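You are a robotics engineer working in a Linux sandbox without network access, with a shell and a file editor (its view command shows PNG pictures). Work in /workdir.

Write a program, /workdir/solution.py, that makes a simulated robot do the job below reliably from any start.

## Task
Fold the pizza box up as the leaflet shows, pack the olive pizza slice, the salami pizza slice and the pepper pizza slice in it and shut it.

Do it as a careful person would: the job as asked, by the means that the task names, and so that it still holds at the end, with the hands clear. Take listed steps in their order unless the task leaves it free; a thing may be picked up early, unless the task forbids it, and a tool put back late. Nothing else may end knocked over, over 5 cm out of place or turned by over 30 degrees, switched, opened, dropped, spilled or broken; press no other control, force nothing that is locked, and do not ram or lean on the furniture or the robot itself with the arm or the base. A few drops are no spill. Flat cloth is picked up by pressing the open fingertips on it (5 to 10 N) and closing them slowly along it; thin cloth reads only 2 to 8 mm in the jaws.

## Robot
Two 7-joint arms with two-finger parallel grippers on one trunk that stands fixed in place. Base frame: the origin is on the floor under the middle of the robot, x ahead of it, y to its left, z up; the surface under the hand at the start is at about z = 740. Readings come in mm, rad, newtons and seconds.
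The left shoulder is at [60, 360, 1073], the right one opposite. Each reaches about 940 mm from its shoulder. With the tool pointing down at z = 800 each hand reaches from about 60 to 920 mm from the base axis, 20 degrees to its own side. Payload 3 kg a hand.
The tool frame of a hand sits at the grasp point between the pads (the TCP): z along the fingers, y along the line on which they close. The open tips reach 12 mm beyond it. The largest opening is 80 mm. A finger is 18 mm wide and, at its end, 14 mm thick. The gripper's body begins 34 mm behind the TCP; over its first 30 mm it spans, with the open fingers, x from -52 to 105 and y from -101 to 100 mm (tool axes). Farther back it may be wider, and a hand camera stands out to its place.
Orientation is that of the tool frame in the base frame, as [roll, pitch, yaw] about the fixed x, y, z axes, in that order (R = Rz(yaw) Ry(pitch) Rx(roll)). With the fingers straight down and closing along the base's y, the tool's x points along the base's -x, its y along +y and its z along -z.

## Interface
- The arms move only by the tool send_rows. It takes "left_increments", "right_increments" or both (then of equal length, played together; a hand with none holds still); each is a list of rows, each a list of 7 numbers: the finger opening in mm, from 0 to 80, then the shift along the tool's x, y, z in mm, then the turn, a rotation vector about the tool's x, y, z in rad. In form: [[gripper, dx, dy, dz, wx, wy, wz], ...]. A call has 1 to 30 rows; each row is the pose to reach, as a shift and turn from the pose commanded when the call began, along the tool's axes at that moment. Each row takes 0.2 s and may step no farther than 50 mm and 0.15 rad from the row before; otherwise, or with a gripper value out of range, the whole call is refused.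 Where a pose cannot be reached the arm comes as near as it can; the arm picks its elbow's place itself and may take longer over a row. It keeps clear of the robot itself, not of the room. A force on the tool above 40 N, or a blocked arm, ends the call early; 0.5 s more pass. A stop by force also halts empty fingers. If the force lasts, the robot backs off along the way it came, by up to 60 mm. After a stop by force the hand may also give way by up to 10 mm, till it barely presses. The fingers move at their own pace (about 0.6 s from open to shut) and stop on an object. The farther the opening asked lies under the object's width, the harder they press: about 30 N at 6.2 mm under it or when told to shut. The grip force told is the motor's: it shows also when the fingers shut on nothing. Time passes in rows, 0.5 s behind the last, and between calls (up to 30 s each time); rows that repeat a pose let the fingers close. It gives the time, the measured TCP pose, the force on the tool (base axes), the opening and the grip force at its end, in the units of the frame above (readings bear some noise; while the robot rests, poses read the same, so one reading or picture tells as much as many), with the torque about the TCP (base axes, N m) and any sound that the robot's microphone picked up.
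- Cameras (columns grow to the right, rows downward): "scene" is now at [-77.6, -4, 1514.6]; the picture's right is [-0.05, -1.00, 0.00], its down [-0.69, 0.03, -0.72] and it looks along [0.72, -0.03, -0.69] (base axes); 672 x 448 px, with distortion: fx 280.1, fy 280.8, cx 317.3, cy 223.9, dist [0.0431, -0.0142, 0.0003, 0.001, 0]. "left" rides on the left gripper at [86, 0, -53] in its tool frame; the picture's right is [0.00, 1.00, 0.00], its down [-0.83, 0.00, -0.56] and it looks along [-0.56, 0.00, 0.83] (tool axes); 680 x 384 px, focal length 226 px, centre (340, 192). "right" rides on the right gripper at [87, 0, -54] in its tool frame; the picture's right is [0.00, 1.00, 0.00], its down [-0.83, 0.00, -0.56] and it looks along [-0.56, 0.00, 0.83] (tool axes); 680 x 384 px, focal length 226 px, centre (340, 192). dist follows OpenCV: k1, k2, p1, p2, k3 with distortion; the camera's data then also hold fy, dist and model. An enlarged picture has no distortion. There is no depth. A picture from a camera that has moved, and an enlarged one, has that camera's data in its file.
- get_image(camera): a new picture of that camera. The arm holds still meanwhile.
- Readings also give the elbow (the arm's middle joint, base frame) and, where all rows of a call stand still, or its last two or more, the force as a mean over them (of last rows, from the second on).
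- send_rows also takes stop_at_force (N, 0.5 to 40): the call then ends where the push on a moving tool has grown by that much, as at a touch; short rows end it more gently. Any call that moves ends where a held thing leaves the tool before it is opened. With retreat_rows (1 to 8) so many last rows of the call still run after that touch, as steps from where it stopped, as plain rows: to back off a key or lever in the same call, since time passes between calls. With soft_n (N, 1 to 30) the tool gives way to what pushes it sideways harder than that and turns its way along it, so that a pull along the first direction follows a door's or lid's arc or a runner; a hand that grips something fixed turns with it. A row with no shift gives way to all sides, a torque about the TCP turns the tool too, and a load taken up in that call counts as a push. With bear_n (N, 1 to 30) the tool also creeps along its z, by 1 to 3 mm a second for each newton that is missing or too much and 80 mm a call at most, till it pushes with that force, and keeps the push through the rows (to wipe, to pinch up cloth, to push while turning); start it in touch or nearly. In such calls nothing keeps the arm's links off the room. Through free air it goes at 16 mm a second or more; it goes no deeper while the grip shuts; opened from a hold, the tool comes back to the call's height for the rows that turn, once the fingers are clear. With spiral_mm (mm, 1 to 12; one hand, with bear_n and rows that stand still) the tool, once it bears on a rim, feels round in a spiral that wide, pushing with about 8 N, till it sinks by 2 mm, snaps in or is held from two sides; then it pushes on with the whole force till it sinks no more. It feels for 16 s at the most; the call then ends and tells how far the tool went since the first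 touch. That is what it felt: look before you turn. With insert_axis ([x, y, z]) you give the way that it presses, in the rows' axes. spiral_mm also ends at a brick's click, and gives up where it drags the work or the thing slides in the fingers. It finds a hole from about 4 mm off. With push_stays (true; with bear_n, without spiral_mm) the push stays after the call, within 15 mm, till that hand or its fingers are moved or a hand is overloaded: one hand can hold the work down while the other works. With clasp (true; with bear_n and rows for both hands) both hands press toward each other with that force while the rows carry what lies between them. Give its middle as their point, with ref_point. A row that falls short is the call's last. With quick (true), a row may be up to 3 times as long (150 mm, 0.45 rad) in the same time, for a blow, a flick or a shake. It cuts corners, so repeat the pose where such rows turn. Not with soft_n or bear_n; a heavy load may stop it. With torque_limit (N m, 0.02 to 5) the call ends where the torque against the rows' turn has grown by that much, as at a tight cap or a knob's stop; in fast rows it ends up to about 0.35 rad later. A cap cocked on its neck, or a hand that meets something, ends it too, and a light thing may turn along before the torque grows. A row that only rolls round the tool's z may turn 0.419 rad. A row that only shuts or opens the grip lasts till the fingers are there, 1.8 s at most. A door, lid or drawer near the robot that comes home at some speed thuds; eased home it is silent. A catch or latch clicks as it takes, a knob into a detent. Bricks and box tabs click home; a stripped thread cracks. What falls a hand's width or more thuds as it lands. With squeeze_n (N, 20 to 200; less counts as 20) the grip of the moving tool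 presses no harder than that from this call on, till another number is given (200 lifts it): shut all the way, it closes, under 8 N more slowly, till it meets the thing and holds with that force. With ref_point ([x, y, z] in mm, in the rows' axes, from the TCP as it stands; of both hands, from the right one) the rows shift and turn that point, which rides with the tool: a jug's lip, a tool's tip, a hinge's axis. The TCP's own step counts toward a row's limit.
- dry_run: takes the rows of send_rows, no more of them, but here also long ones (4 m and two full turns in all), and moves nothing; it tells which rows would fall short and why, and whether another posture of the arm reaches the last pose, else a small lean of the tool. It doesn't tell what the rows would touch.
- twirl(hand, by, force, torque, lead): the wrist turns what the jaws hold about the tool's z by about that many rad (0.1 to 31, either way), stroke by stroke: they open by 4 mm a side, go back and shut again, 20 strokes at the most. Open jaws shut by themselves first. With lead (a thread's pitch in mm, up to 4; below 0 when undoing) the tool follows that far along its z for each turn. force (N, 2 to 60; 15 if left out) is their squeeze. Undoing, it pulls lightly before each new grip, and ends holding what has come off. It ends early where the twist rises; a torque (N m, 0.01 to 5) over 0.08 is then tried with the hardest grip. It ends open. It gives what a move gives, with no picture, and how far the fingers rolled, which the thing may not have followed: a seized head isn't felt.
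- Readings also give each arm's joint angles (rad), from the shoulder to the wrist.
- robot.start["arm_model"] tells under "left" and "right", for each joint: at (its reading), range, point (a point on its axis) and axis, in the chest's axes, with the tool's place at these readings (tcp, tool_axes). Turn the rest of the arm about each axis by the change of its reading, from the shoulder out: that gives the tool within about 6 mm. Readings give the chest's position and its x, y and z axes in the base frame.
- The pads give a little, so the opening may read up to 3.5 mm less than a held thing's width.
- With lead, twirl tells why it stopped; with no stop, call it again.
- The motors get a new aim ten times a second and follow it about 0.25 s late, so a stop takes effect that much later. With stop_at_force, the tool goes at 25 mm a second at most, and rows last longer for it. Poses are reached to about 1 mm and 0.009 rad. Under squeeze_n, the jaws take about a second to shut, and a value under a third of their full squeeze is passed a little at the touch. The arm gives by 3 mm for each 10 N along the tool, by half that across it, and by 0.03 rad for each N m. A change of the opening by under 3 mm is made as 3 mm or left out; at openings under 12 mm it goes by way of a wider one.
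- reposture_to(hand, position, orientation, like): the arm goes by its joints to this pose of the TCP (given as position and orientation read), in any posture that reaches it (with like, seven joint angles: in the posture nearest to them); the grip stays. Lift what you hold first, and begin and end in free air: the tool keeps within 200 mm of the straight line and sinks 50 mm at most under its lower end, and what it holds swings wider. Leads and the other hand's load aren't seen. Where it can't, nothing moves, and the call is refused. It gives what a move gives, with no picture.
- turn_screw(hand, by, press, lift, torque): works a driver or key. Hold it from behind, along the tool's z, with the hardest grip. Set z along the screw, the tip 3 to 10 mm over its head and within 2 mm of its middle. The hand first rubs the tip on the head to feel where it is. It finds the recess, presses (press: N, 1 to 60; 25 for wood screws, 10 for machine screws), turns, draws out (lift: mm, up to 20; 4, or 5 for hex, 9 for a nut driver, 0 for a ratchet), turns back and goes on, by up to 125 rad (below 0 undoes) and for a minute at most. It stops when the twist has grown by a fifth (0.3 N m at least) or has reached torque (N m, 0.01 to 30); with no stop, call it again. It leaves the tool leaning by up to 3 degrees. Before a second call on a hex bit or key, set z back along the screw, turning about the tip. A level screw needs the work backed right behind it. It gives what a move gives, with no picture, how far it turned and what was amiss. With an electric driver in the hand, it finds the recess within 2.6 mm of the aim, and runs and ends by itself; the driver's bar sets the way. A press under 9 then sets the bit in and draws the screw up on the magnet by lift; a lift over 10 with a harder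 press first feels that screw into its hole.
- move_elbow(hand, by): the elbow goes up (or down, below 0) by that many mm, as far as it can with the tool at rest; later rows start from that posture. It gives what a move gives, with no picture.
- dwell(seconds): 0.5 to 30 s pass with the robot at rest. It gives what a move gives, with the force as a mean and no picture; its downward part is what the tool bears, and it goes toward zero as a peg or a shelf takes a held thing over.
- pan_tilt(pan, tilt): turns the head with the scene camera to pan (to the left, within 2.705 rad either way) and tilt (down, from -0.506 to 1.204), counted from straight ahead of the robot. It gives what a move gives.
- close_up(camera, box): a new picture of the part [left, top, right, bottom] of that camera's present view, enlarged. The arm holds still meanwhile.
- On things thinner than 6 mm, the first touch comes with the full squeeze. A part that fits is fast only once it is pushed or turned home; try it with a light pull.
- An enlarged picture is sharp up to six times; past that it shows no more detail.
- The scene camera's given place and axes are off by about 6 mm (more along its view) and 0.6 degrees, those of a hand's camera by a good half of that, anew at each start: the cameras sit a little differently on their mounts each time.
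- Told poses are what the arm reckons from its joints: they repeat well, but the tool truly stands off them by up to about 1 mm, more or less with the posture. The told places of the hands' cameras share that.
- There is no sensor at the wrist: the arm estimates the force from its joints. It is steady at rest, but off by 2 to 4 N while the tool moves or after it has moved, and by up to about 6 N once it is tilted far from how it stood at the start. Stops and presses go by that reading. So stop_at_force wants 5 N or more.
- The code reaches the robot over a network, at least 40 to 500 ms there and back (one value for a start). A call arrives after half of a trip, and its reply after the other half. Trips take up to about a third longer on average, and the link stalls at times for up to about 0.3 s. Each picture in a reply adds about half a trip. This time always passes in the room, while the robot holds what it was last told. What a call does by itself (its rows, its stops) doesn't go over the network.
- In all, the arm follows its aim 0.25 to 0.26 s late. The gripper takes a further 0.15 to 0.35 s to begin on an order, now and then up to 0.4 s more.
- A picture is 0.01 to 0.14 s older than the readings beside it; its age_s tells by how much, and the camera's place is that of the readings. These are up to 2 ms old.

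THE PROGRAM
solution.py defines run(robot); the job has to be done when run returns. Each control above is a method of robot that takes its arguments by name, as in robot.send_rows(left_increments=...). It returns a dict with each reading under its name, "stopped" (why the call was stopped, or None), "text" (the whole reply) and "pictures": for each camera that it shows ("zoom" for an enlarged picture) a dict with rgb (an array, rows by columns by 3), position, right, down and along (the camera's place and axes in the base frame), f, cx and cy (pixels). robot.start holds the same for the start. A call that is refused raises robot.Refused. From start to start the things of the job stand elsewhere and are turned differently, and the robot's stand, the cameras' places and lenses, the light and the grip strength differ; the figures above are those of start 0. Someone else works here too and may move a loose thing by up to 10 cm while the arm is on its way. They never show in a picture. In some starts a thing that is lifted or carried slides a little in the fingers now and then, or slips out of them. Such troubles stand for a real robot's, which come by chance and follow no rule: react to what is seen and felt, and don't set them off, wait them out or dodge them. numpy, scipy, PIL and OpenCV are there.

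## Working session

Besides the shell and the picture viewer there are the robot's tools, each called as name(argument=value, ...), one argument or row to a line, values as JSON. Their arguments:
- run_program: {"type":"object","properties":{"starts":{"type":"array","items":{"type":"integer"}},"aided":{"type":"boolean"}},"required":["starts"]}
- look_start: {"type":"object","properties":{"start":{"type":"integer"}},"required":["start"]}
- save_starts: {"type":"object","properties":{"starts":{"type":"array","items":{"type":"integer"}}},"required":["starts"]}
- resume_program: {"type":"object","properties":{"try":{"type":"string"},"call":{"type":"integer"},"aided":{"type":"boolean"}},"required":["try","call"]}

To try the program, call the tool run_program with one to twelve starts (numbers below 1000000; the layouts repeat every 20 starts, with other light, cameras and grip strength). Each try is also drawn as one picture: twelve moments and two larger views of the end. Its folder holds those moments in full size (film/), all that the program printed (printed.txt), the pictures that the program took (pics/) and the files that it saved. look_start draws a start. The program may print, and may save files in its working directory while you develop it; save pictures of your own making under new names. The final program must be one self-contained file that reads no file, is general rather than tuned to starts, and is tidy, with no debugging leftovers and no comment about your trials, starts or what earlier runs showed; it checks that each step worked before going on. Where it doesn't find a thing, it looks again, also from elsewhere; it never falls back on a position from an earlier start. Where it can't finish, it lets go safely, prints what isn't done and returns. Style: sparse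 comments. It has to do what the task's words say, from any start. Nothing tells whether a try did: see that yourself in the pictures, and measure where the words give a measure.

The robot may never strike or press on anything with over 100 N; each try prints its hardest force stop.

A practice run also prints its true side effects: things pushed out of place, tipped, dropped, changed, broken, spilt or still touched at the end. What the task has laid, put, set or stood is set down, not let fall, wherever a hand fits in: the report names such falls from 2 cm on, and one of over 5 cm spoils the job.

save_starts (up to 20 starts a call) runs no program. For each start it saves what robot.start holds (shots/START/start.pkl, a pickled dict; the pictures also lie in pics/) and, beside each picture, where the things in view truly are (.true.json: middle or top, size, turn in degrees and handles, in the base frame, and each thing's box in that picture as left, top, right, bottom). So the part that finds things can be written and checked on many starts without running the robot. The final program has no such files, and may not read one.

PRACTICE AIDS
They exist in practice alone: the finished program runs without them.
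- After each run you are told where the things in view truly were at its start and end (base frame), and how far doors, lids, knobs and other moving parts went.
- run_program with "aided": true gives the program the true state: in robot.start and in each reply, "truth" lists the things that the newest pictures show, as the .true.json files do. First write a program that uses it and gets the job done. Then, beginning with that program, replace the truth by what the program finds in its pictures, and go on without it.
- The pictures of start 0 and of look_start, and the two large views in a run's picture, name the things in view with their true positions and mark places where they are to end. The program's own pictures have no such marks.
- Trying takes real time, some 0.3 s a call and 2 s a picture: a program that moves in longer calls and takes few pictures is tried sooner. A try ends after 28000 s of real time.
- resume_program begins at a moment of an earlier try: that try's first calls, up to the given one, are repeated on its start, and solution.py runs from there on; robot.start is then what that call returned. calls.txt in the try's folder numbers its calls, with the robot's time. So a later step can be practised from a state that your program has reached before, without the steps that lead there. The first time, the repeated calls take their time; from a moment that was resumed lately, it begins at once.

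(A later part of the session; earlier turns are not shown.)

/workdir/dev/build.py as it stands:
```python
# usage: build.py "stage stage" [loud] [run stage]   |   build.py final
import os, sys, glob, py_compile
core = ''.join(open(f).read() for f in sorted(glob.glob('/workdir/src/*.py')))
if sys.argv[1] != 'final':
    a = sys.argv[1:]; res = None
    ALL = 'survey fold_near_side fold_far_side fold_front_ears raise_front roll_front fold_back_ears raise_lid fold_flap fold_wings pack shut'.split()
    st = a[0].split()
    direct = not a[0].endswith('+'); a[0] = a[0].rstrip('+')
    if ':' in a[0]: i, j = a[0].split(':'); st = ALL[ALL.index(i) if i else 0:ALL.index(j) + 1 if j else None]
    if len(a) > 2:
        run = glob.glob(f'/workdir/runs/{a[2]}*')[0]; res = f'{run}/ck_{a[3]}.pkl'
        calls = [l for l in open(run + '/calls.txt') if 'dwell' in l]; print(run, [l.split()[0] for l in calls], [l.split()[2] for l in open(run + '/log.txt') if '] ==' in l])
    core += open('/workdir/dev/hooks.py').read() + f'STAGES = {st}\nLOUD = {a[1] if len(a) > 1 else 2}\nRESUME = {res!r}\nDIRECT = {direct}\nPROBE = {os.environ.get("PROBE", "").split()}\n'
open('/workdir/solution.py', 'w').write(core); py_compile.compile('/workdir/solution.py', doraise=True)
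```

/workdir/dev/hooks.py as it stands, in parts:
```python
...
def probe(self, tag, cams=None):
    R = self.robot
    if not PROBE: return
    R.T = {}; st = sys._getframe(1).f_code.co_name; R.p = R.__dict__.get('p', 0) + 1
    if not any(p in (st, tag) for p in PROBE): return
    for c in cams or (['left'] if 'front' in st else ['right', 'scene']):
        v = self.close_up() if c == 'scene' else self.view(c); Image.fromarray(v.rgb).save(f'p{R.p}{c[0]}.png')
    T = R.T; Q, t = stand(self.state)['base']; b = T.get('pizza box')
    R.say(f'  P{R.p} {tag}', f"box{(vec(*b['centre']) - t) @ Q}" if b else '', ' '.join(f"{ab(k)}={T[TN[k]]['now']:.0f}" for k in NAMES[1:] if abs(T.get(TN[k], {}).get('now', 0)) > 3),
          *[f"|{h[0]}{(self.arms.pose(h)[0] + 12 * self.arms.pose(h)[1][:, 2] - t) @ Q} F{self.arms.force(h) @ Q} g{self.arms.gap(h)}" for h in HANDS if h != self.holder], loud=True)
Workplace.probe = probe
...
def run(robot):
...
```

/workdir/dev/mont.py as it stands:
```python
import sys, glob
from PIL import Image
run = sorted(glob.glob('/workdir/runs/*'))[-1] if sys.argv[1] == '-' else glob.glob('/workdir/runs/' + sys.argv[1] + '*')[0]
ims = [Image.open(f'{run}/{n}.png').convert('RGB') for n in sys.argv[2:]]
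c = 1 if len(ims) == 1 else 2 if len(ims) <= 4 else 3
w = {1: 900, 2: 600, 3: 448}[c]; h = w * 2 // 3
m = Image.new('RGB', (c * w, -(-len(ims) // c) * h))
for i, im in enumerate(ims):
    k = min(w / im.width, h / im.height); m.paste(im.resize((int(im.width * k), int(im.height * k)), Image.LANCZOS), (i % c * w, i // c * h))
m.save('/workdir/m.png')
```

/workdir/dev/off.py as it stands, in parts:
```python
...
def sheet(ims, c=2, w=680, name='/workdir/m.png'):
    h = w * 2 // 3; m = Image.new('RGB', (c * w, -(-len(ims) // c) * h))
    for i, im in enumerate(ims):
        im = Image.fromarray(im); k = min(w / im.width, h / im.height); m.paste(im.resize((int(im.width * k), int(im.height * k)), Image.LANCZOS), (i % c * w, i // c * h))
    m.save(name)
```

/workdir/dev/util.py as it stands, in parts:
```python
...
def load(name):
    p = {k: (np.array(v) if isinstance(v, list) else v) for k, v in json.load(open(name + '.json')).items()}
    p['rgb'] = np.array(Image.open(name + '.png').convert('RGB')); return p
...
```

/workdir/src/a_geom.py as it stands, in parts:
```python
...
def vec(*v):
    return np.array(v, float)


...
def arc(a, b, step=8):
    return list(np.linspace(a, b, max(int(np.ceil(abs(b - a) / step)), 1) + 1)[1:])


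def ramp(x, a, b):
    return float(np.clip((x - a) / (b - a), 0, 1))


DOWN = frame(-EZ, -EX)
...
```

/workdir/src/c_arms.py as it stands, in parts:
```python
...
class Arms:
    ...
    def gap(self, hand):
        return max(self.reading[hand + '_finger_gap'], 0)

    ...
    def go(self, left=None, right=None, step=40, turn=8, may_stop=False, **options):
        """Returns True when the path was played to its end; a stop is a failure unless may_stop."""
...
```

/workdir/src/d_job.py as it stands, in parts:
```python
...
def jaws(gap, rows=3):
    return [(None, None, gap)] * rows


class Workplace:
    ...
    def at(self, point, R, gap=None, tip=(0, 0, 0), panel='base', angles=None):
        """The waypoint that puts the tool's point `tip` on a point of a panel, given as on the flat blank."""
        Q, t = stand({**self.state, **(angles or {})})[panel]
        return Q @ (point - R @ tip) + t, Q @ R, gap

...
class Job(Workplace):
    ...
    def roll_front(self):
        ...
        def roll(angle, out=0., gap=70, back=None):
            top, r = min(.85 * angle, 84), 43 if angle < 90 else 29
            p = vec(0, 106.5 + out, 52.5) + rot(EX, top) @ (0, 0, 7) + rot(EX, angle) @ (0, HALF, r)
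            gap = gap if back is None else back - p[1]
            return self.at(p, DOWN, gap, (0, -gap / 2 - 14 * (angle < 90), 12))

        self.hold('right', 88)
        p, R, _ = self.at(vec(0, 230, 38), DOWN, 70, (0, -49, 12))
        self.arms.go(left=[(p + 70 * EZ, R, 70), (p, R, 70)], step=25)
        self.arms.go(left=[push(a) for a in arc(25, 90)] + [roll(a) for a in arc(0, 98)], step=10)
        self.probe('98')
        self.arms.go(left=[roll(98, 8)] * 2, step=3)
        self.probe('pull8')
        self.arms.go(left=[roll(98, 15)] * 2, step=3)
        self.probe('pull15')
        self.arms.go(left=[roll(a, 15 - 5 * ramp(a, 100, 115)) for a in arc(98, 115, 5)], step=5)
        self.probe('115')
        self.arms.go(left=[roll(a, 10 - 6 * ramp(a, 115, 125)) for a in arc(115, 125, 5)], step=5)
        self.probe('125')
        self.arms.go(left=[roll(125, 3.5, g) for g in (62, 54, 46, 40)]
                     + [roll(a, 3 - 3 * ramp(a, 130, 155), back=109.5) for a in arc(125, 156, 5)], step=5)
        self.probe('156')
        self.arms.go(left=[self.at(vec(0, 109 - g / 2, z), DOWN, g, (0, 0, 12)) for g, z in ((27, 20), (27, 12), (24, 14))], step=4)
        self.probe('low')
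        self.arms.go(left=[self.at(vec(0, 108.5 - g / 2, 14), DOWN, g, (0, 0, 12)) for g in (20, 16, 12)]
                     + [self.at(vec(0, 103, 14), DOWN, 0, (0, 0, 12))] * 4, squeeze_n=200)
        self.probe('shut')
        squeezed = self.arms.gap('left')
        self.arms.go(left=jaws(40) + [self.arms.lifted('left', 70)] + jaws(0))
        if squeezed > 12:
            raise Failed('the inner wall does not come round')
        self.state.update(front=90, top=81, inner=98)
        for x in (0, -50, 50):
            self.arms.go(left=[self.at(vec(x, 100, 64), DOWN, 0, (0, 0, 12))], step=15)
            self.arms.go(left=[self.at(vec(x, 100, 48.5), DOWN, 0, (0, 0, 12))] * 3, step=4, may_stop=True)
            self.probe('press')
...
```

```bash
cd /workdir && cat runs/052_start0/log.txt | cut -c1-230 && sed -n 100,134p dev/st.py && sed -n 303,366p dev/st.py && ls runs/052_start0 && python3 dev/mont.py - p5l p6l p7l p8l
```

```text
[1]   mv [('r', 1, ([ 540.7, -261.4,  781.3]), ([0.1, 0.8, 1.1]), 2.9)] 186.0
[2]   mv [('l', 6, ([651.3,  85.7, 791. ]), ([-1.9,  0.4,  1.6]), 70.0)] 187.9
[3]   mv [('l', 30, ([649.6, -81.8, 827.9]), ([0.8, 5.1, 3.6]), 69.1)] 194.8
[4]   mv [('l', 4, ([649. , -87.5, 807.1]), ([0. , 3.9, 8.5]), 69.3)] 196.3
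[5]   P1 98 box[ 1.3 -3.6  2. ] front=91 top=78 inner=12 sn=88 enF=99 sf=87 efF=114 |l[  1.8 105.8  55.1] F[-0.1  3.9  8.5] g69.3
[6]   mv [('l', 4, ([647.8, -82.7, 806.9]), ([-1.3, -1.2,  6.5]), 70.0)] 198.3
[7]   P2 pull8 box[ 1.3 -0.6  2. ] front=90 top=81 inner=11 sn=88 enF=95 sf=88 efF=106 |l[  0.5 110.6  54.9] F[-1.3 -1.2  6.5] g70.0
[8]   mv [('l', 4, ([647.7, -76.2, 807.2]), ([-2.1, -3.5,  5.9]), 70.4)] 200.3
[9]   P3 pull15 box[1.2 0.4 2. ] front=83 top=86 inner=11 sn=88 enF=89 sf=88 efF=97 |l[  0.3 117.1  55.2] F[-2.  -3.5  5.9] g70.4
[10]   mv [('l', 4, ([647.8, -79.9, 802.7]), ([-4.2, -1.7, 13.2]), 70.4)] 202.2
[11]   P4 115 box[1.2 0.4 2. ] front=87 top=86 inner=15 sn=89 enF=94 sf=90 efF=102 |l[  0.5 113.3  50.7] F[-4.2 -1.8 13.2] g70.4
[12]   mv [('l', 2, ([647.8, -82.8, 799.8]), ([-6.3,  2.4, 16. ]), 69.7)] 203.8
[13]   P5 125 box[ 0.3 -0.6  2. ] front=90 top=85 inner=20 sn=89 enF=96 sf=92 efF=105 |l[  0.5 110.3  47.8] F[-6.4  2.3 16. ] g69.7
[14]   mv [('l', 11, ([647.9, -97.1, 784.3]), ([0.2, 0. , 7.6]), 23.9)] 207.7
[15]   P6 156 box[-0.8  0.3  2. ] front=90 top=95 inner=50 sn=90 enF=91 sf=90 efF=91 |l[ 1.  96.2 32.3] F[0.2 0.  7.6] g23.9
[16]   mv [('l', 5, ([647.7, -97.6, 768.8]), ([-1.8,  1.1,  5.4]), 23.8)] 210.7
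[17]   P7 low box[-0.7 -0.7  2. ] front=90 top=96 inner=62 sn=90 enF=91 sf=90 efF=90 |l[ 0.7 95.8 16.8] F[-1.8  1.1  5.4] g23.8
[18]   mv [('l', 7, ([647.7, -93. , 768.9]), ([-0.5, -3. ,  5.3]), 18.7)] 213.3
[19]   P8 shut box[-0.8  1.3  2. ] front=89 top=83 inner=82 sn=89 enF=90 sf=89 efF=90 |l[  0.7 100.1  16.9] F[-0.4 -3.   5.3] g18.7
[20]   mv [('l', 8, ([647. , -90.1, 835.9]), ([-1.3, -0.2,  0.4]), 0.0)] 217.8
def roll(b):
    X = 0
    def q(psi, g, r=None):
        t = np.radians(psi); k = np.clip((psi - 70) / 20, 0, 1); r = r or 44 - 4 * k
        p = A(X, 106.5, 52.5) + 7 * A(0, -np.sin(t / 2), np.cos(t / 2)) + r * A(0, -np.sin(t), np.cos(t)) + 1.5 * A(0, np.cos(t), np.sin(t))
        if g is None: g = max(13, 109 - p[1])
        return b.W(p, DOWN, g, (0, -g / 2 - 14 * (1 - k), 12))
    def push(th): return b.W((X, 108 + 95 * np.cos(np.radians(th)) + 10 * np.cos(np.radians(th)), 1.5 + 95 * np.sin(np.radians(th))), DOWN, 70, (0, -49, 12))
    p = b.W((X, 225, 40), DOWN, 70, (0, -49, 12))
    b.go(left=[(p[0] + A(0, 0, 60), p[1], 70), p])
    b.go(left=[push(t) for t in arc(30, 90)] + [q(a, 70) for a in arc(0, 60)], step=10); b.pic('left', 'h0'); b.show('60')
    b.go(left=[q(a, 70) for a in arc(60, 95)], step=8); b.pic('left', 'h1'); b.show('95')
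    b.go(left=[q(a, 70) for a in arc(95, 120)], step=8); b.pic('left', 'h2'); b.show('120')
    b.go(left=[q(120, g) for g in (64, 58, 52)] + [q(a, None) for a in arc(120, 150, 4)], step=8); b.pic('left', 'h3'); b.show('150')
    b.go(left=[q(a, None) for a in arc(150, 178, 4)] + [(None, None, 0)] * 2, step=8); b.pic('left', 'h4'); b.show('shut'); print(b.last['left_finger_gap'])
    b.go(left=[(None, None, 40)] * 3 + [up(b, 'left', 70)]); b.pic('left', 'h5'); b.show('free', [])

def lock(b):
    def rep(t): b.pic('left', 'k' + t.split()[0]); b.show(t, ['left'], 'FW WT IW'); print('     gap', b.last['left_finger_gap'], b.last['left_finger_force'])
    b.grip['left'] = 0; rep('0')
    b.go(left=[(None, None, 0)] * 4, squeeze_n=200); rep('1 sq200')
    b.go(left=[(None, None, 3)] * 4); rep('2 g3')
    b.go(left=[up(b, 'left', 5)] + [(None, None, 3)] * 2, step=2); rep('3 up')
    b.go(left=[(None, None, 30)] * 2 + [up(b, 'left', -8)] + [(None, None, 3)] * 3, step=3); rep('4 again')
    b.go(left=[(None, None, 40)] * 3); rep('5 free')

def lock2(b):
    def rep(t):
        x = b.last['text']; b.snap('k' + t.split()[0], (0, 80, 20), 45); b.show(t, ['left'], 'FW WT IW'); print('     ', [k for k in b.last if 'left' not in k and 'right' not in k], x[:80].replace('\n', ' '))
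    b.go(left=[up(b, 'left', 70), (None, None, 0)]); rep('0')
    b.go(left=[b.W((0, 99, 62), DOWN, 0)], step=15)
    b.go(left=[b.W((0, 99, 48), DOWN, 0)] * 3, step=4); print(b.last['text'][-300:]); rep('1 press')
    b.go(left=[b.W((0, 200, 150), DOWN, 0)]); rep('2 free')
    b.pic('left', 'k3')

def pack(b):
    for name, (X, Y, turn) in (('pepper', (0, -48, 90)), ('salami', (36, 31, 0)), ('olive', (-36, 31, 0))):
        b.pic('scene'); t = b.T[name + ' pizza slice']; c = A(*t['centre']); R = rot([0, 0, 1], t['yaw'] - 180) @ DOWN
        if R[1, 0] - .5 * R[0, 0] < 0: R = rot([0, 0, 1], 180) @ R
        pit = 25 if np.hypot(c[0] - 60, c[1] - 360) > 790 else 0; R = R @ rot([0, 1, 0], pit); c = c + A(0, 0, pit * .1)
        b.go(left=[(c + A(0, 0, 120), R, 66), (c + A(0, 0, 30), R, 66)])
        b.go(left=[(c + A(0, 0, 7), R, 66), (None, None, 52), (None, None, 52)], step=12); b.go(left=[(None, None, 43.5)] * 3); print(b.last['left_finger_gap'], b.last['left_finger_force'])
        Q = rot([0, 0, 1], -turn) @ DOWN; p = b.P(X, Y, 21)
        b.go(left=[up(b, 'left', 20), up(b, 'left', 100), (A(680, 150, 880), R), (p + A(0, 0, 100), Q), (p + A(0, 0, 60), Q)], step=30, turn=.1)
        b.go(left=[(p, Q), (p, Q), (p, Q, 53), (p, Q, 53), (p, Q, 53)], step=8); b.show(name, ['left'], 'BW')
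        b.go(left=[(p + A(0, 0, 30), Q), (p + A(0, 0, 120), Q)], step=15); b.pic('left', 'p' + name); print(b.loc(b.T[name + ' pizza slice']['centre']))
    b.home('left'); b.snap('p', (0, -100, 60), 150); b.box()

def close(b):
    b.snap('c', (0, -100, 60), 150); b.box(); bl = BL(b); print(bl)
    def q(s, be, la, X, n, t, g=0):
        p = b.loc(lidf(b, (be, la), (s * X, -157.5 - 166), (s, 0, 0), 90, n, 0, 1, 0)[0])
        z = A(-s * np.sin(np.radians(t)), 0, -np.cos(np.radians(t))); R = frame(z, [0, -1, 0])
        return b.W(p, R, g, (9, -s * np.sign(R[0, 1]) * (14 + g / 2), 12))
    def both(*ws, **kw): b.go(left=[q(-1, *w) for w in ws], right=[q(1, *w) for w in ws], **kw)
    def leg(*k):
        k = np.array(k, float); return [(*(k[i] + t * (k[i + 1] - k[i])), 94.5, 24, 58) for i in range(len(k) - 1) for t in np.linspace(0, 1, 5)[1:]]
    def rep(n, at=(0, 0, 80)): b.pic('right', 'r' + n); b.snap('c' + n, at, 130); b.show(n, only='LLW RLW BW lid')
    both((*bl, 160, 100, 10, 30), (*bl, 140, 14, 10, 30)); both((*bl, 122, 14, 10, 30), (*bl, 112, 19, 10, 30), (*bl, 103, 23, 10, 30), (*bl, 94.5, 24, 10, 30), step=5); rep('0', (0, -150, 60))
    if BL(b)[0] - bl[0] > 3: raise RuntimeError('slip')
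    both((*bl, 94.5, 24, 58, 0), step=10, turn=.06); rep('1', (0, -150, 60))
    both(*leg(bl, (55, 12), (70, 35)), step=15); rep('2')
    if b.loc(b.T['pizza box']['centre'])[1] > 40: raise RuntimeError('slid')
    for i, w in enumerate(((77, 46), (83, 57), (85, 60), (87, 63), (88, 66), (89, 69), (90, 72))):
        both((*w, 94.5, 24, 58), step=8); b.pic('left', f'l{i}'); sn = b.seen; b.pic('right', f'r{i}'); sn = sn + b.seen; b.snap('x'); b.seen = list(set(b.seen + sn))
        b.show(str(w), only='LLW RLW BW lid LBE RBE LS RS')
    raise RuntimeError('end')
def home(b):
    def t(ph, s=175): return b.W((0, -106.5 + s * np.cos(np.radians(ph)), 54 + s * np.sin(np.radians(ph))), DOWN, 0)
    b.go(right=[t(45), t(30)]); b.go(right=[t(a) for a in arc(30, 0, 3)] + [t(0)] * 2, step=8); b.snap('d0', (0, 0, 60), 90); b.show('home', ['right'], 'LLW RLW BW lid LF')
    b.go(right=[up(b, 'right', 150)]); b.home('right')
    for i in range(2): b.note(b.r.dwell(seconds=30)); b.snap('d1', (0, 0, 60), 90); b.show('free', [])

def pack3(b):
    Q = DOWN; p = b.P(-36, 31, 21); b.grip['left'] = 43.5; b.cmd['left'] = b.meas('left')
    b.go(left=[(A(680, 150, 880), None), (p + A(0, 0, 100), Q), (p + A(0, 0, 60), Q)], step=30, turn=.1); b.pic('left', 'p0')
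    b.go(left=[(p, Q), (p, Q), (p, Q, 53), (p, Q, 53), (p, Q, 53)], step=8); b.show('olive', ['left'], 'BW')
    b.go(left=[(p + A(0, 0, 30), Q), (p + A(0, 0, 120), Q)], step=15); b.pic('left', 'p1'); print(b.loc(b.T['olive pizza slice']['centre']))
    b.home('left'); b.snap('p', (0, -100, 60), 150); b.box()

def sliptest(b):
    b.snap('c', (0, -100, 60), 150); b.box(); bl = BL(b); print(bl)
    def q(s, be, la, X, n, t):
        p = b.loc(lidf(b, (be, la), (s * X, -157.5 - 160), (s, 0, 0), 90, n, 0, 1, 0)[0])
        z = A(-s * np.sin(np.radians(t)), 0, -np.cos(np.radians(t))); R = frame(z, [s, 0, 0])
        return b.W(p, R, 0, (-9, -14 * np.sign(R[1, 1]), 12))
    def both(*ws, **kw): b.go(left=[q(-1, *w) for w in ws], right=[q(1, *w) for w in ws], **kw)
    def rep(t):
        b.pic('right', 's' + t); b.snap('x', (0, -150, 60), 130); print(t, b.last['time_s'], [b.T[k]['now'] for k in ('back wall', 'lid', 'left lid wing', 'right lid wing')], b.force('right'), b.force('left'))
    both((*bl, 150, 100, 10), (*bl, 140, 14, 10)); rep('0')
    for X, n in ((120, 14), (116, 17), (112, 19), (107, 21), (103, 23), (99, 24)):
        both((*bl, X, n, 10), step=5); rep(str(X))
        if X in (112, 103): b.note(b.r.dwell(seconds=15)); rep('wait')

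def rel(b):
    for h in HANDS: b.cmd[h] = b.meas(h); b.grip[h] = 0
    b.go(**{h: [(b.cmd[h][0] + b.D(s * 18, 0, 0), None), (b.cmd[h][0] + b.D(s * 50, 0, 70), None)] for h, s in (('left', -1), ('right', 1))}, step=8)
    b.snap('c5', (0, 0, 60), 100); b.show('free', [])
    b.home('right'); b.home('left'); b.note(b.r.dwell(seconds=20)); b.snap('c6', (0, 0, 60), 100); b.show('free', []); b.box()
abort.png
calls.txt
film
film.png
log.txt
p1l.png
p2l.png
p3l.png
p4l.png
p5l.png
p6l.png
p7l.png
p8l.png
pics
printed.txt
solution.py
```

View /workdir/m.png

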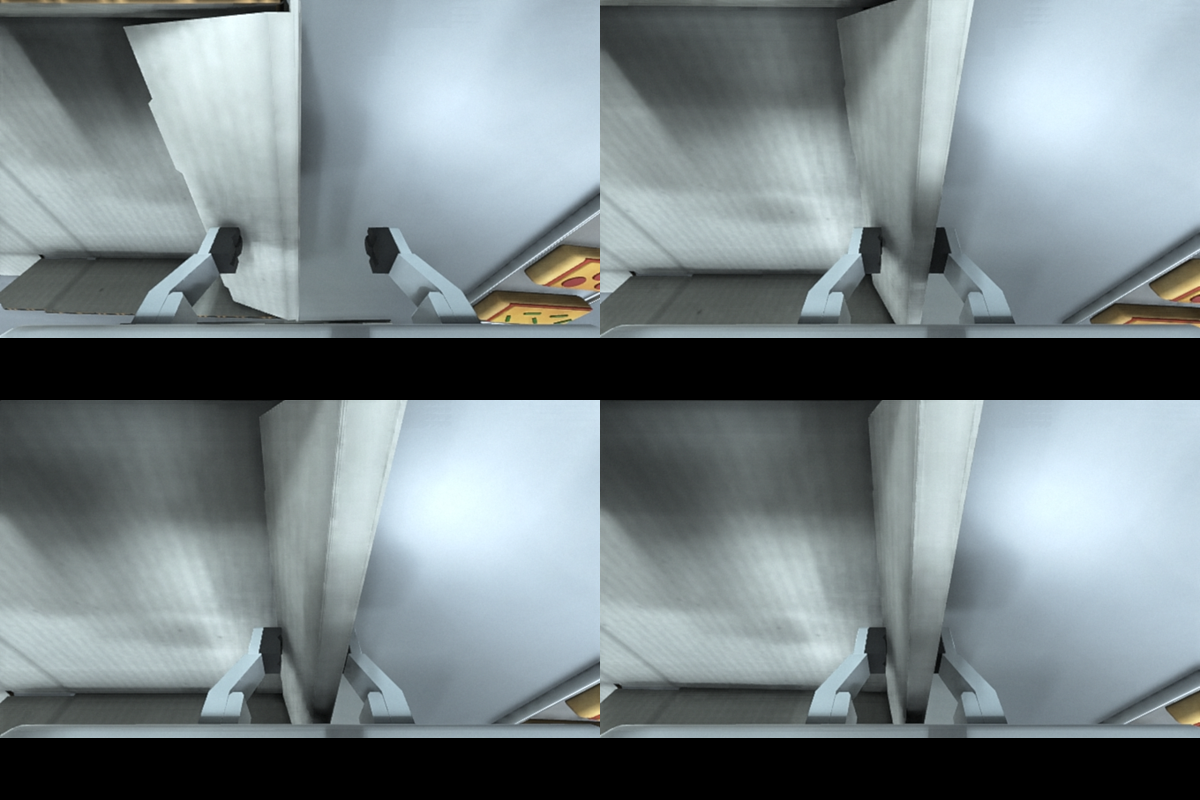

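```bash
cd /workdir && for r in 021 022 023 024; do echo "== $r"; grep -n -E "sq200|g3|up|again|free|gap|shut|150|press" runs/${r}_*/printed.txt | cut -c1-260 | tail -18; done; grep -n "squeeze" runs/02[1-4]*/calls.txt | cut -c1-200 | head
```

```text
== 021
5:[52] free box [ 0. -2.  2.] -180.0 0 LFE=75 LS=77 RFE=76 RS=90
10:[61] 150 box [ 0. -2.  1.] -180.0 0 LBE=-6 LFE=75 LS=77 RFE=76 RS=89 | l [ 0.2 93.5 20.3] F[-1.2 -0.2  1.8] | r [-101.8  -70.4   29.2] F[-0.4  0.3  2.6]
11:[63] shut box [ 0. -2.  1.] -180.0 0 LBE=-6 LFE=75 LS=77 RFE=76 RS=89 | l [  0.3 102.6  12.8] F[-2.4 -0.8 -0.3] | r [-101.8  -70.4   29.1] F[-0.4  0.5  2.3]
13:[65] free box [ 0. -2.  1.] -180.0 0 LFE=75 LS=77 RFE=76 RS=89
== 022
5:[52] free box [ 0. -1.  2.] -180.0 0 FW=36 IW=1 LBE=-6 LFE=75 LS=73 RFE=85 RS=90 WT=1
11:[61] 150 box [ 2. -4.  1.] 179.0 0 FW=88 IW=21 LBE=-6 LFE=92 LS=88 RFE=90 RS=89 WT=82 | l [ 2.8 85.4 48.4] F[-1.8  3.3  2.4] | r [-100.8  -71.    29.2] F[-1.1 -2.2  3.8]
12:[63] shut box [ 1. -2.  1.] 180.0 0 FW=90 IW=82 LBE=-6 LFE=90 LS=89 RFE=90 RS=89 WT=83 | l [-1.3 96.7 18.6] F[-6.  -7.2 10.7] | r [-101.2  -69.6   29. ] F[-1.3  2.4  2.4]
14:[65] free box [ 2. -2.  2.] 180.0 0 FW=51 IW=50 LBE=-6 LFE=78 LS=78 RFE=87 RS=89 WT=50
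== 023
2:     gap 18.4 33.0
3:[55] 1 sq200 box [ 2. -2.  1.] 180.0 0 FW=90 IW=109 WT=71 | l [ -0.3 100.8  18.6] F[-6.6 -1.1 13.1]
4:     gap 9.1 44.1
5:[57] 2 g3 box [ 2. -3.  1.] 180.0 0 FW=90 IW=109 WT=71 | l [  0.1 100.3  18.6] F[-3.6 -2.  -0.1]
6:     gap 9.3 26.3
7:[59] 3 up box [ 2. -2.  1.] 180.0 0 FW=90 IW=109 WT=71 | l [ -0.2 101.3  18.6] F[-4.2 -3.8  4.1]
8:     gap 9.1 26.5
9:[61] 4 again box [ 1. -1.  1.] 180.0 0 FW=90 IW=109 WT=72 | l [ -1.3 102.   10. ] F[-0.8 -3.2  4.3]
10:     gap 9.1 29.8
11:[63] 5 free box [ 1. -2.  1.] 180.0 0 FW=90 IW=107 WT=72 | l [ -1.4 102.   10. ] F[-0.9 -0.1  1.7]
12:     gap 40.3 0.1
== 024
11:[68] 1 press box [ 2. -3.  1.] 180.0 0 FW=90 IW=98 WT=81 | l [  1.  102.6  54.4] F[-13.    4.8  25.9]
13:[70] 2 free box [ 2. -2.  1.] 180.0 0 FW=90 IW=98 WT=81 | l [  0.4 202.2 145.1] F[-2.9  1.3 -0.5]
```

```bash
cd /workdir && tail -6 runs/052_start0/calls.txt | cut -c1-400; sed -n 1,8p runs/023*/printed.txt | cut -c1-200; tail -12 runs/023*/calls.txt | cut -c1-250
```

```text
98 210.7 s send_rows
99 210.9 s get_image
100 213.3 s send_rows
101 213.5 s get_image
102 217.8 s send_rows
103 218.0 s close_up
[53] 0 box [ 1. -2.  1.] 180.0 0 FW=90 IW=82 WT=83 | l [-1.1 96.8 18.5] F[-6.2 -7.  10.4]
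     gap 18.4 33.0
[55] 1 sq200 box [ 2. -2.  1.] 180.0 0 FW=90 IW=109 WT=71 | l [ -0.3 100.8  18.6] F[-6.6 -1.1 13.1]
     gap 9.1 44.1
[57] 2 g3 box [ 2. -3.  1.] 180.0 0 FW=90 IW=109 WT=71 | l [  0.1 100.3  18.6] F[-3.6 -2.  -0.1]
     gap 9.3 26.3
[59] 3 up box [ 2. -2.  1.] 180.0 0 FW=90 IW=109 WT=71 | l [ -0.2 101.3  18.6] F[-4.2 -3.8  4.1]
     gap 9.1 26.5
63 151.5 s get_image
64 151.9 s get_image
65 154.4 s send_rows
66 154.7 s get_image
67 156.9 s send_rows
68 157.2 s get_image
69 159.3 s send_rows
70 159.6 s get_image
71 163.9 s send_rows
72 164.2 s get_image
73 166.7 s send_rows
74 166.9 s get_image
```

```bash
cd /workdir && python3 - <<'E'
import re
p='src/d_job.py'; s=open(p).read()
a=s.index("        self.probe('98')"); b=s.index("        squeezed = self.arms.gap('left')")
s=s[:a]+'''        self.probe('98')
        self.arms.go(left=[roll(a, 4) for a in (90, 82, 76, 76)], step=6)
        self.probe('ease')
        self.arms.go(left=[roll(a, 4) for a in arc(76, 100, 5)], step=5)
        self.probe('100')
        self.arms.go(left=[roll(a, 4) for a in arc(100, 125, 5)], step=5)
        self.probe('125')
        self.arms.go(left=[roll(125, 3.5, g) for g in (62, 54, 46, 40)]
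                     + [roll(a, 3 - 3 * ramp(a, 130, 155), back=109.5) for a in arc(125, 156, 5)], step=5)
        self.probe('156')
        self.arms.go(left=[self.at(vec(0, 109 - g / 2, z), DOWN, g, (0, 0, 12)) for g, z in ((29, 20), (30, 7), (27, 10))], step=4)
        self.probe('low')
        self.arms.go(left=[self.at(vec(0, 108.5 - g / 2, 11), DOWN, g, (0, 0, 12)) for g in (22, 18, 14)]
                     + [self.at(vec(0, 103, 12), DOWN, 0, (0, 0, 12))] * 4, squeeze_n=200)
        self.probe('shut')
        self.arms.go(left=jaws(0, 5), squeeze_n=200)
        self.probe('shut2')
'''+s[b:]
open(p,'w').write(s)
p='dev/hooks.py'; s=open(p).read()
s=s.replace('''g{self.arms.gap(h)}" for h''','''g{self.arms.gap(h)}/{self.arms.reading[h + '_finger_force']}" for h''')
open(p,'w').write(s)
E
PROBE="roll_front tuck up crimp" python3 dev/build.py roll_front:fold_wings 1 051 raise_front
```

```text
/workdir/runs/051_start0 ['15', '30', '49', '72', '82'] ['survey', 'fold_near_side', 'fold_far_side', 'fold_front_ears', 'raise_front']
```

resume_program(
  try="051_start0",
  call=82,
  aided=true,
)

```text
start 0: the program ran to its end; ended at 404 s after 104 calls; force stops 0; side effects: none; picture: runs/053_start0/film.png
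truly, at the start (base frame, mm): pizza box middle [697.0, -176.0, 741.0], turned -169.0 degrees; olive pizza slice middle [666.0, 205.0, 753.0], turned -103.0 degrees; pizza box inside top [697.0, -178.0, 743.0], turned -169.0 degrees; salami pizza slice middle [748.0, 191.0, 753.0], turned -100.0 degrees; pepper pizza slice middle [831.0, 177.0, 753.0], turned -97.0 degrees; pizza box right side middle [572.0, -200.0, 741.0], turned to 0.0 degrees (shut 90.0, open 0.0); pizza box right front ear middle [547.0, -70.0, 741.0], turned to -0.0 degrees (shut 90.0, open 0.0); pizza box right back ear middle [596.0, -329.0, 741.0], turned to 0.0 degrees (shut 90.0, open 0.0); pizza tray middle [748.0, 191.0, 745.0], turned -100.0 degrees; pizza box front wall middle [672.0, -46.0, 741.0], turned to -0.0 degrees (shut 90.0, open 0.0); pizza box wall top middle [666.0, -18.0, 741.0], turned to -0.0 degrees (shut 90.0, open 0.0); pizza box inner wall middle [661.0, 10.0, 741.0], turned to 0.0 degrees (shut 90.0, open 0.0); pizza box back wall middle [721.0, -306.0, 741.0], turned to -0.0 degrees (shut 90.0, open 0.0); pizza box right lid wing middle [631.0, -456.0, 741.0], turned to 0.0 degrees (shut 90.0, open 0.0); pizza box left side middle [821.0, -152.0, 741.0], turned to 0.0 degrees (shut 90.0, open 0.0)
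truly, at the end (base frame, mm): pizza box middle [664.0, -60.0, 741.0], turned 90.0 degrees; olive pizza slice middle [666.0, 205.0, 753.0], turned -103.0 degrees; pizza box inside top [662.0, -60.0, 743.0], turned 90.0 degrees; salami pizza slice middle [748.0, 191.0, 753.0], turned -100.0 degrees; pepper pizza slice middle [831.0, 177.0, 753.0], turned -97.0 degrees; pizza box left lid wing middle [418.0, -168.0, 815.0], turned to 51.9 degrees (shut 90.0, open 0.0); pizza box right lid wing middle [419.0, 51.0, 815.0], turned to 51.5 degrees (shut 90.0, open 0.0); pizza box left back ear middle [560.0, -132.0, 767.0], turned to 89.7 degrees (shut 90.0, open 0.0); pizza box left side middle [663.0, -161.0, 767.0], turned to 90.2 degrees (shut 90.0, open 0.0); pizza box right back ear middle [560.0, 14.0, 768.0], turned to 89.0 degrees (shut 90.0, open 0.0); tea towel middle [382.0, 700.0, 853.0], its own corners [[496.0, 867.0, 851.0], [491.0, 865.0, 853.0], [492.0, 858.0, 854.0], [492.0, 854.0, 856.0]], 26% lying open; pizza tray middle [748.0, 191.0, 745.0], turned -100.0 degrees; pizza box lid flap middle [333.0, -58.0, 858.0], turned to 94.6 degrees (shut 90.0, open 0.0); pizza box right side middle [664.0, 42.0, 767.0], turned to 88.9 degrees (shut 90.0, open 0.0)
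truly, parts that move: pizza box right side turns from 90 (shut) to 0 (open) degrees: 0 at the start, 0 to 90.1 on the way, 88.9 at the end; pizza box right front ear turns from 90 (shut) to 0 (open) degrees: -0 at the start, -0 to 101 on the way, 89.6 at the end; pizza box right back ear turns from 90 (shut) to 0 (open) degrees: 0 at the start, 0 to 162.2 on the way, 89 at the end; pizza box front wall turns from 90 (shut) to 0 (open) degrees: -0 at the start, -0 to 91 on the way, 89.5 at the end; pizza box wall top turns from 90 (shut) to 0 (open) degrees: -0 at the start, -0 to 97 on the way, 80.7 at the end; pizza box inner wall turns from 90 (shut) to 0 (open) degrees: 0 at the start, 0 to 108.4 on the way, 98.4 at the end; pizza box back wall turns from 90 (shut) to 0 (open) degrees: -0 at the start, -0.5 to 22.7 on the way, 20.4 at the end; pizza box right lid wing turns from 90 (shut) to 0 (open) degrees: 0 at the start, 0 to 52.5 on the way, 51.5 at the end
  P1 98 box[ 1.3 -3.6  2. ] front=91 top=77 inner=12 sn=88 enF=101 sf=87 efF=114 |l[  1.5 106.2  55.6] F[0.5 2.9 7.2] g69.3/0.1
  P2 ease box[0.2 0.4 2. ] front=90 top=67 inner=7 sn=88 enF=92 sf=85 efF=100 |l[  0.5 111.5  67.6] F[ 0.3 -0.5  1.8] g69.8/0.1
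  P3 100 box[ 1.3 -0.6  2. ] front=91 top=82 inner=13 sn=88 enF=92 sf=88 efF=100 |l[  0.6 109.1  53.2] F[-2.4  1.2  6.9] g69.7/0.1
  P4 125 box[0.2 0.4 2. ] front=90 top=93 inner=24 sn=89 enF=91 sf=90 efF=92 |l[  0.6 111.7  42.6] F[-2.7 -2.3  8.2] g70.2/0.8
  P5 156 box[-1.8  0.3  2. ] front=90 top=97 inner=47 sn=90 enF=92 sf=90 efF=91 |l[ 1.3 96.3 32.8] F[-1.3 -0.  11.5] g24.1/4.0
  P6 low box[-1.8  0.3  2. ] front=89 top=96 inner=63 sn=90 enF=90 sf=90 efF=90 |l[ 0.8 95.8 10.6] F[-1.1 -0.3  2.8] g26.3/4.2
  P7 shut box[-1.8  0.3  2. ] front=90 top=72 inner=108 sn=88 enF=90 sf=88 efF=90 |l[  0.7 103.6  11.8] F[1.8 0.5 1.5] g9.2/29.8
  P8 shut2 box[-1.8  0.3  2. ] front=90 top=72 inner=108 sn=88 enF=90 sf=88 efF=90 |l[  0.5 103.6  11.8] F[1.2 0.5 1.9] g9.2/30.1
   ! heard: click, click
  P9 press box[-0.8  0.3  2. ] front=90 top=81 inner=98 sn=89 enF=90 sf=89 efF=90 |l[ 0.5 98.8 55. ] F[-5.4  2.3 11.1] g0.0/22.0
  P10 tuck box[-2.1  1.7  2. ] front=90 top=81 inner=98 sn=89 enF=90 enB=72 sf=90 efF=90 efB=164 |r[ 94.5 -68.3  20.1] F[-0.4 -0.4 -0.4] g16.6/0.1
  P11 tuck box[-0.4  2.3  2. ] front=90 top=81 inner=98 sn=89 enF=90 enB=162 sf=90 efF=90 efB=90 |r[-94.3 -68.1  19.9] F[-1.2 -0.9  0.5] g16.9/1.2
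  P12 up box[-2.6  0.3  2. ] front=90 top=81 inner=98 lid=17 flap=11 sn=89 enF=90 enB=89 efF=90 |r[  -0.1 -111.5  272.9] F[-0.3 -0.2  2.3] g2.9/30.5
  P13 crimp box[-2.1  3.   2. ] front=90 top=81 inner=98 lid=6 flap=172 sn=89 enF=90 enB=89 efF=90 |r[   0.9 -317.2  102.5] F[ 2.2 -5.3  2.7] g4.7/30.4
== fold_wings t=404 n=104
```

```bash
cd /workdir
cat dev/off.py; grep dwell runs/053_start0/calls.txt; grep "\] ==" runs/053_start0/log.txt; grep " L[0-9]" runs/053_start0/log.txt | cut -c1-250
python3 - <<'E'
import pickle, numpy as np
from PIL import Image
ims=[]
for s in (0,9,16,18):
    r=pickle.load(open(f'/workdir/runs/048_start{s}/rec.pkl','rb'))
    print(type(r), len(r), type(r[3]), (r[3].keys() if isinstance(r[3],dict) else [type(x) for x in r[3]]))
E
```

```text
import pickle, glob, time, sys
from PIL import Image
for f in ('a_geom', 'b_see'): exec(open(f'/workdir/src/{f}.py').read())
np.set_printoptions(precision=2, suppress=True, linewidth=200)
def draw(view, state, k=1):
    im = cv2.resize(view.rgb, None, fx=k, fy=k, interpolation=cv2.INTER_CUBIC).copy(); e = Outline(view, state)
    if len(e.uv):
        off, found = e.snap(3)
        for uv, o, f, s in zip(e.uv, off, found, e.scale):
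            cv2.circle(im, tuple(np.round(((uv + .5) * k - .5) * 16).astype(int)), 22, (0, 200, 0) if f and abs(o) < .8 + s else (255, 0, 0), -1, cv2.LINE_AA, 4)
    return im
def sheet(ims, c=2, w=680, name='/workdir/m.png'):
    h = w * 2 // 3; m = Image.new('RGB', (c * w, -(-len(ims) // c) * h))
    for i, im in enumerate(ims):
        im = Image.fromarray(im); k = min(w / im.width, h / im.height); m.paste(im.resize((int(im.width * k), int(im.height * k)), Image.LANCZOS), (i % c * w, i // c * h))
    m.save(name)
15 24.2 s dwell
30 55.8 s dwell
49 106.6 s dwell
72 164.3 s dwell
82 185.0 s dwell
111 228.7 s dwell
148 310.0 s dwell
163 345.7 s dwell
172 361.5 s dwell
186 404.1 s dwell
[29] == roll_front t=229 n=29
[66] == fold_back_ears t=310 n=66
[81] == raise_lid t=346 n=81
[90] == fold_flap t=362 n=90
[104] == fold_wings t=404 n=104
[28] L1 roll_front (645,-194,-1) d=(1.1,-0.7,-0.3) tilt=0 ok=0.86 n=2 front=91/90 top=81/81 inner=98/98 sn=90/89 enF=90/90 sf=89/89 efF=90/90 0.6s 
[33] L2 hold (648,-194,-1) d=(2.5,-2.4,-0.5) tilt=0 ok=0.92 n=1 front=91/90 top=81/81 inner=98/98 sn=89/89 enF=90/90 sf=89/89 efF=90/90 0.5s 
[37] L3 bring (635,-190,-0) d=(1.9,-2.4,-0.2) tilt=0 ok=0.94 n=1 front=91/90 top=81/81 inner=98/98 sn=89/89 enF=90/90 sf=89/89 efF=90/90 0.4s 
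[44] L4 fold_ear (637,-190,-0) d=(1.6,-1.1,-0.1) tilt=0 ok=0.89 n=2 front=92/90 top=81/81 inner=98/98 sn=89/90 enF=90/90 enB=74/72 sf=91 efF=90/90 0.9s 
[50] L5 fold_ear (638,-190,-0) d=(2.1,-1.7,-0.1) tilt=0 ok=0.93 n=2 front=92/90 top=81/81 inner=98/98 sn=90/89 enF=90/90 enB=73/72 sf=91/90 efF=90/90 efB=73/72 0.8s 
[57] L6 fold_back_ears (637,-189,-0) d=(2.4,-0.3,-0.1) tilt=0 ok=0.84 n=2 front=93/90 top=81/81 inner=98/98 sn=90/89 enF=90/90 enB=73/72 sf=92/90 efF=90/90 efB=90/90 0.7s 
[64] L7 fold_back_ears (637,-189,-0) d=(1.5,0.2,-0.2) tilt=0 ok=0.78 n=2 front=93/90 top=81/81 inner=98/98 sn=89/89 enF=90/90 enB=91/89 sf=93 efF=90/90 efB=90/90 0.7s 
[69] L8 bring (646,-111,-32) d=(2.1,-1.6,0.0) tilt=0 ok=0.92 n=1 front=93/90 top=81/81 inner=98/98 sn=89/89 enF=90/90 enB=91/89 sf=92/90 efF=90/90 efB=91/90 0.4s 
[80] L9 raise_lid (644,-111,-12) d=(1.5,-1.3,0.1) tilt=0 ok=0.94 n=2 front=92/90 top=81/81 inner=98/98 back=23/23 lid=3/3 flap=59/58 sn=89/89 enF=90/90 enB=91/89 sf=90/90 efF=90/90 efB=91 1.2s 
[88] L10 fold_flap (645,-111,-12) d=(2.1,-0.7,-0.0) tilt=0 ok=0.91 n=2 front=92/90 top=81/81 inner=98/98 back=20 lid=4/2 flap=96/95 sn=89/89 enF=90/90 enB=90/89 sf=91/90 efF=90/90 efB=90 1.2s 
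[92] L11 bring (662,-60,-90) d=(1.8,-0.3,0.0) tilt=0 ok=0.86 n=1 front=92/90 top=81/81 inner=98/98 back=20/21 lid=4 flap=96 sn=89/89 enF=90/90 enB=90/89 sf=90/90 efF=90/90 efB=90/90 0.4s 
[96] L12 fold_wings (665,-60,-90) d=(1.5,-1.1,-0.1) tilt=0 ok=0.86 n=1 front=92 top=81 inner=98 back=20/21 lid=4/2 flap=96/95 sn=89/89 enF=90/90 enB=91/89 sf=90/90 efF=90 efB=91/90 0.4s 
[103] L13 fold_wings (665,-61,-90) d=(1.5,-0.5,-0.2) tilt=0 ok=0.90 n=1 front=92 top=81 inner=98 back=20 lid=5 flap=97/95 sn=89 wn=50/52 enF=90 enB=91/89 sf=90/90 wf=50/52 efF=90 efB=91/90 0.8s Traceback (most recent call last):
  File "<stdin>", line 6, in <module>
KeyError: 3
```

```bash
cd /workdir && python3 - <<'E'
exec(open('/workdir/dev/off.py').read())
import json
ims=[]
for s in (0,9,16,18):
    r=pickle.load(open(f'/workdir/runs/048_start{s}/rec.pkl','rb'))
    k=list(r.keys()); 
    if s==0: print(k, [type(r[x]) for x in k]); 
    L=[v for v in r.values() if isinstance(v,list)][0]
    if s==0: print(type(L[3]), [type(x) for x in L[3]])
    for i in (3,8):
        p=[x for x in L[i] if isinstance(x,dict) and 'rgb' in x]
        ims.append(p[0]['rgb'])
sheet(ims,2,620)
for s in range(20):
    t=json.load(open(glob.glob(f'shots/{s}/pics/*scene*.true.json')[0]))['things']
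    print(s,[(x['name'][:5],[round(v) for v in x['centre'][:2]],round(x['yaw'])) for x in t if 'slice' in x['name'] or 'tray' in x['name']])
E
```

```text
['rec', 'start'] [<class 'list'>, <class 'dict'>]
<class 'dict'> [<class 'str'>, <class 'str'>, <class 'str'>, <class 'str'>]Traceback (most recent call last):
  File "<stdin>", line 12, in <module>
IndexError: list index out of range
```

View /workdir/m.png

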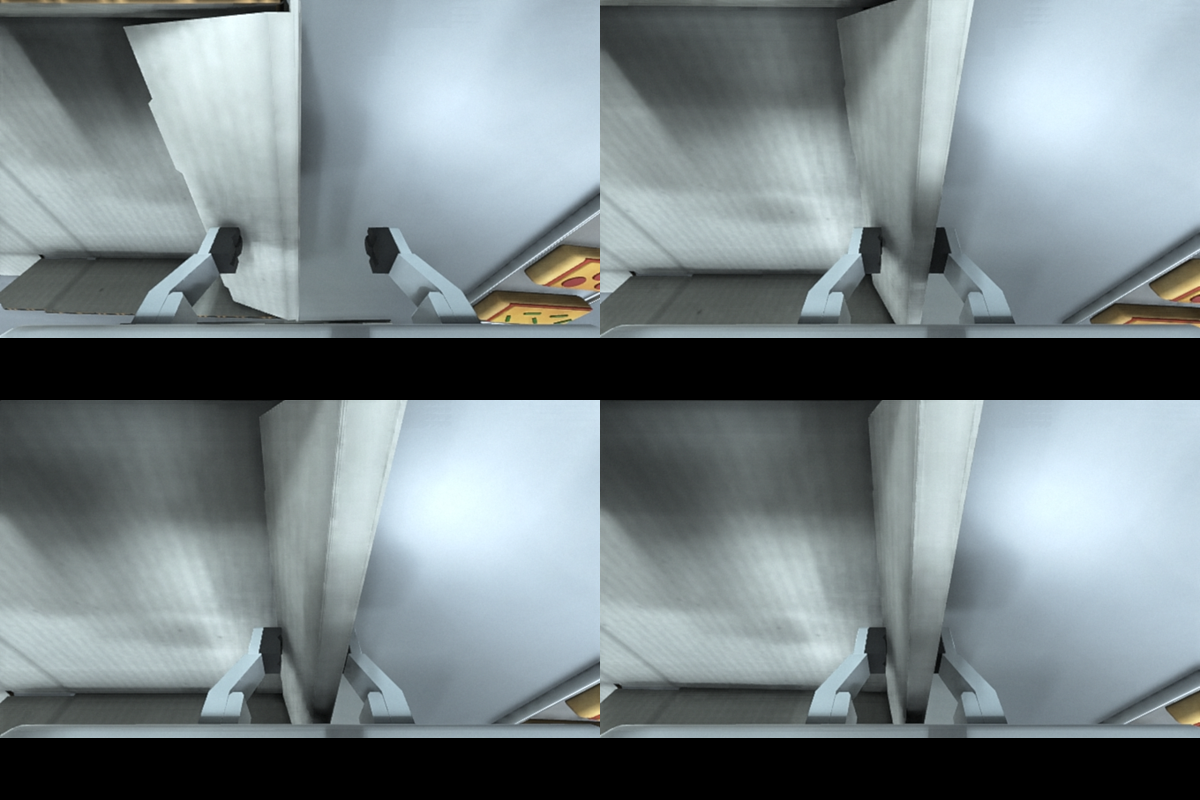

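```bash
cd /workdir && cat dev/cal0.py; python3 - <<'E'
exec(open('/workdir/dev/off.py').read())
import json
r=pickle.load(open(f'/workdir/runs/048_start0/rec.pkl','rb'))
print({k:type(v) for k,v in r['rec'][3].items()})
for s in range(20):
    t=json.load(open(glob.glob(f'shots/{s}/pics/*scene*.true.json')[0]))['things']
    print(s,[(x['name'][:5],[round(v) for v in x['centre'][:2]],round(x['yaw'])) for x in t if 'slice' in x['name'] or 'tray' in x['name']])
E
```

```text
import pickle
def run(robot):
    b = Bot(robot); rec = []
    def shot(cam, box=None):
        r = b.note(robot.close_up(camera=cam, box=box) if box else robot.get_image(camera=cam))
        p = r['pictures']['zoom' if box else cam]
        rec.append(dict(cam=cam, pic=p, truth=r.get('truth'), read={k: v for k, v in r.items() if k.startswith(('left', 'right'))})); return p
    b.note(robot.pan_tilt(pan=0.0, tilt=0.78))
    b.home('left', (480, 330, 1060)); b.home('right', (480, -420, 1060))
    p = shot('scene'); c = A(*b.T['pizza box']['centre']); b.box()
    uv = project(p, [b.P(x, y, 0) for x in (-170, 170) for y in (-420, 235)])
    shot('scene', [int(v) for v in (*uv.min(0), *uv.max(0))])
    uv = project(p, [(x, y, 740) for x in (440, 600) for y in (-350, 250)])
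    shot('scene', [int(v) for v in (*uv.min(0), *uv.max(0))])
    t = A(*b.T['pizza tray']['centre']); uv = project(p, [t + A(x, y, 0) for x in (-170, 170) for y in (-170, 170)])
    shot('scene', [int(v) for v in (*uv.min(0), *uv.max(0))])
    m = b.P(0, -90, 0)
    b.go(left=[(m + A(-60, 260, 220), frame([0, 0, -1], [-.3, 1, 0]), 80)], right=[(m + A(-60, -260, 220), frame([0, 0, -1], [-.3, -1, 0]), 80)])
    shot('left'); shot('right')
    b.go(left=[(m + A(-110, 170, 220), DOWN, 80)], right=[(m + A(-110, -170, 220), DOWN, 80)])
    shot('left'); shot('right')
    b.go(left=[(A(min(t[0], 760) - 80, t[1], 900), DOWN, 80)], right=[((480, -420, 1060), DOWN, 80)]); shot('left')
    pickle.dump(dict(rec=rec, start={k: v for k, v in robot.start.items() if k != 'pictures'}), open('rec.pkl', 'wb'))
{'cam': <class 'str'>, 'pic': <class 'dict'>, 'truth': <class 'list'>, 'read': <class 'dict'>}
0 [('olive', [666, 205], -103), ('salam', [748, 191], -100), ('peppe', [831, 177], -97), ('pizza', [748, 191], -100)]
1 [('olive', [859, 281], 123), ('salam', [791, 232], 126), ('peppe', [723, 183], 129)]
2 [('olive', [870, 467], 146), ('salam', [826, 395], 149), ('peppe', [782, 323], 152), ('pizza', [826, 395], 149)]
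3 [('olive', [768, 314], 67), ('salam', [689, 342], 70), ('peppe', [610, 371], 73), ('pizza', [689, 342], 70)]
4 [('olive', [778, 302], 3), ('salam', [769, 385], 6), ('peppe', [760, 469], 9)]
5 [('olive', [787, 383], -137), ('salam', [848, 325], -134), ('peppe', [908, 267], -131)]
6 [('olive', [685, 318], 177), ('salam', [684, 234], 180), ('peppe', [684, 150], -177), ('pizza', [684, 234], 180)]
7 [('olive', [881, 267], 119), ('salam', [810, 222], 122), ('peppe', [739, 177], 125), ('pizza', [810, 222], 122)]
8 [('olive', [824, 225], 82), ('salam', [740, 232], 85), ('peppe', [656, 240], 88)]
9 [('olive', [806, 185], 94), ('salam', [723, 176], 97), ('peppe', [639, 166], 100), ('pizza', [723, 176], 97)]
10 [('olive', [707, 477], 167), ('salam', [692, 395], 170), ('peppe', [677, 312], 173), ('pizza', [692, 395], 170)]
11 [('olive', [753, 215], 73), ('salam', [671, 234], 76), ('peppe', [589, 254], 79), ('pizza', [671, 234], 76)]
12 [('olive', [778, 232], 103), ('salam', [697, 208], 106), ('peppe', [616, 185], 109), ('pizza', [697, 208], 106)]
13 [('olive', [647, 225], -98), ('salam', [731, 218], -95), ('peppe', [814, 210], -92), ('pizza', [731, 218], -95)]
14 [('olive', [616, 348], -99), ('salam', [700, 339], -96), ('peppe', [783, 331], -93), ('pizza', [700, 339], -96)]
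15 [('olive', [870, 259], 64), ('salam', [792, 292], 67), ('peppe', [715, 324], 70)]
16 [('olive', [699, 365], -129), ('salam', [768, 316], -126), ('peppe', [836, 267], -123), ('pizza', [768, 316], -126)]
17 [('olive', [743, 392], -142), ('salam', [798, 329], -139), ('peppe', [853, 265], -136), ('pizza', [798, 329], -139)]
18 [('olive', [841, 194], 99), ('salam', [759, 176], 102), ('peppe', [677, 158], 105), ('pizza', [759, 176], 102)]
19 [('olive', [773, 328], 120), ('salam', [703, 282], 123), ('peppe', [633, 235], 126), ('pizza', [703, 282], 123)]
```

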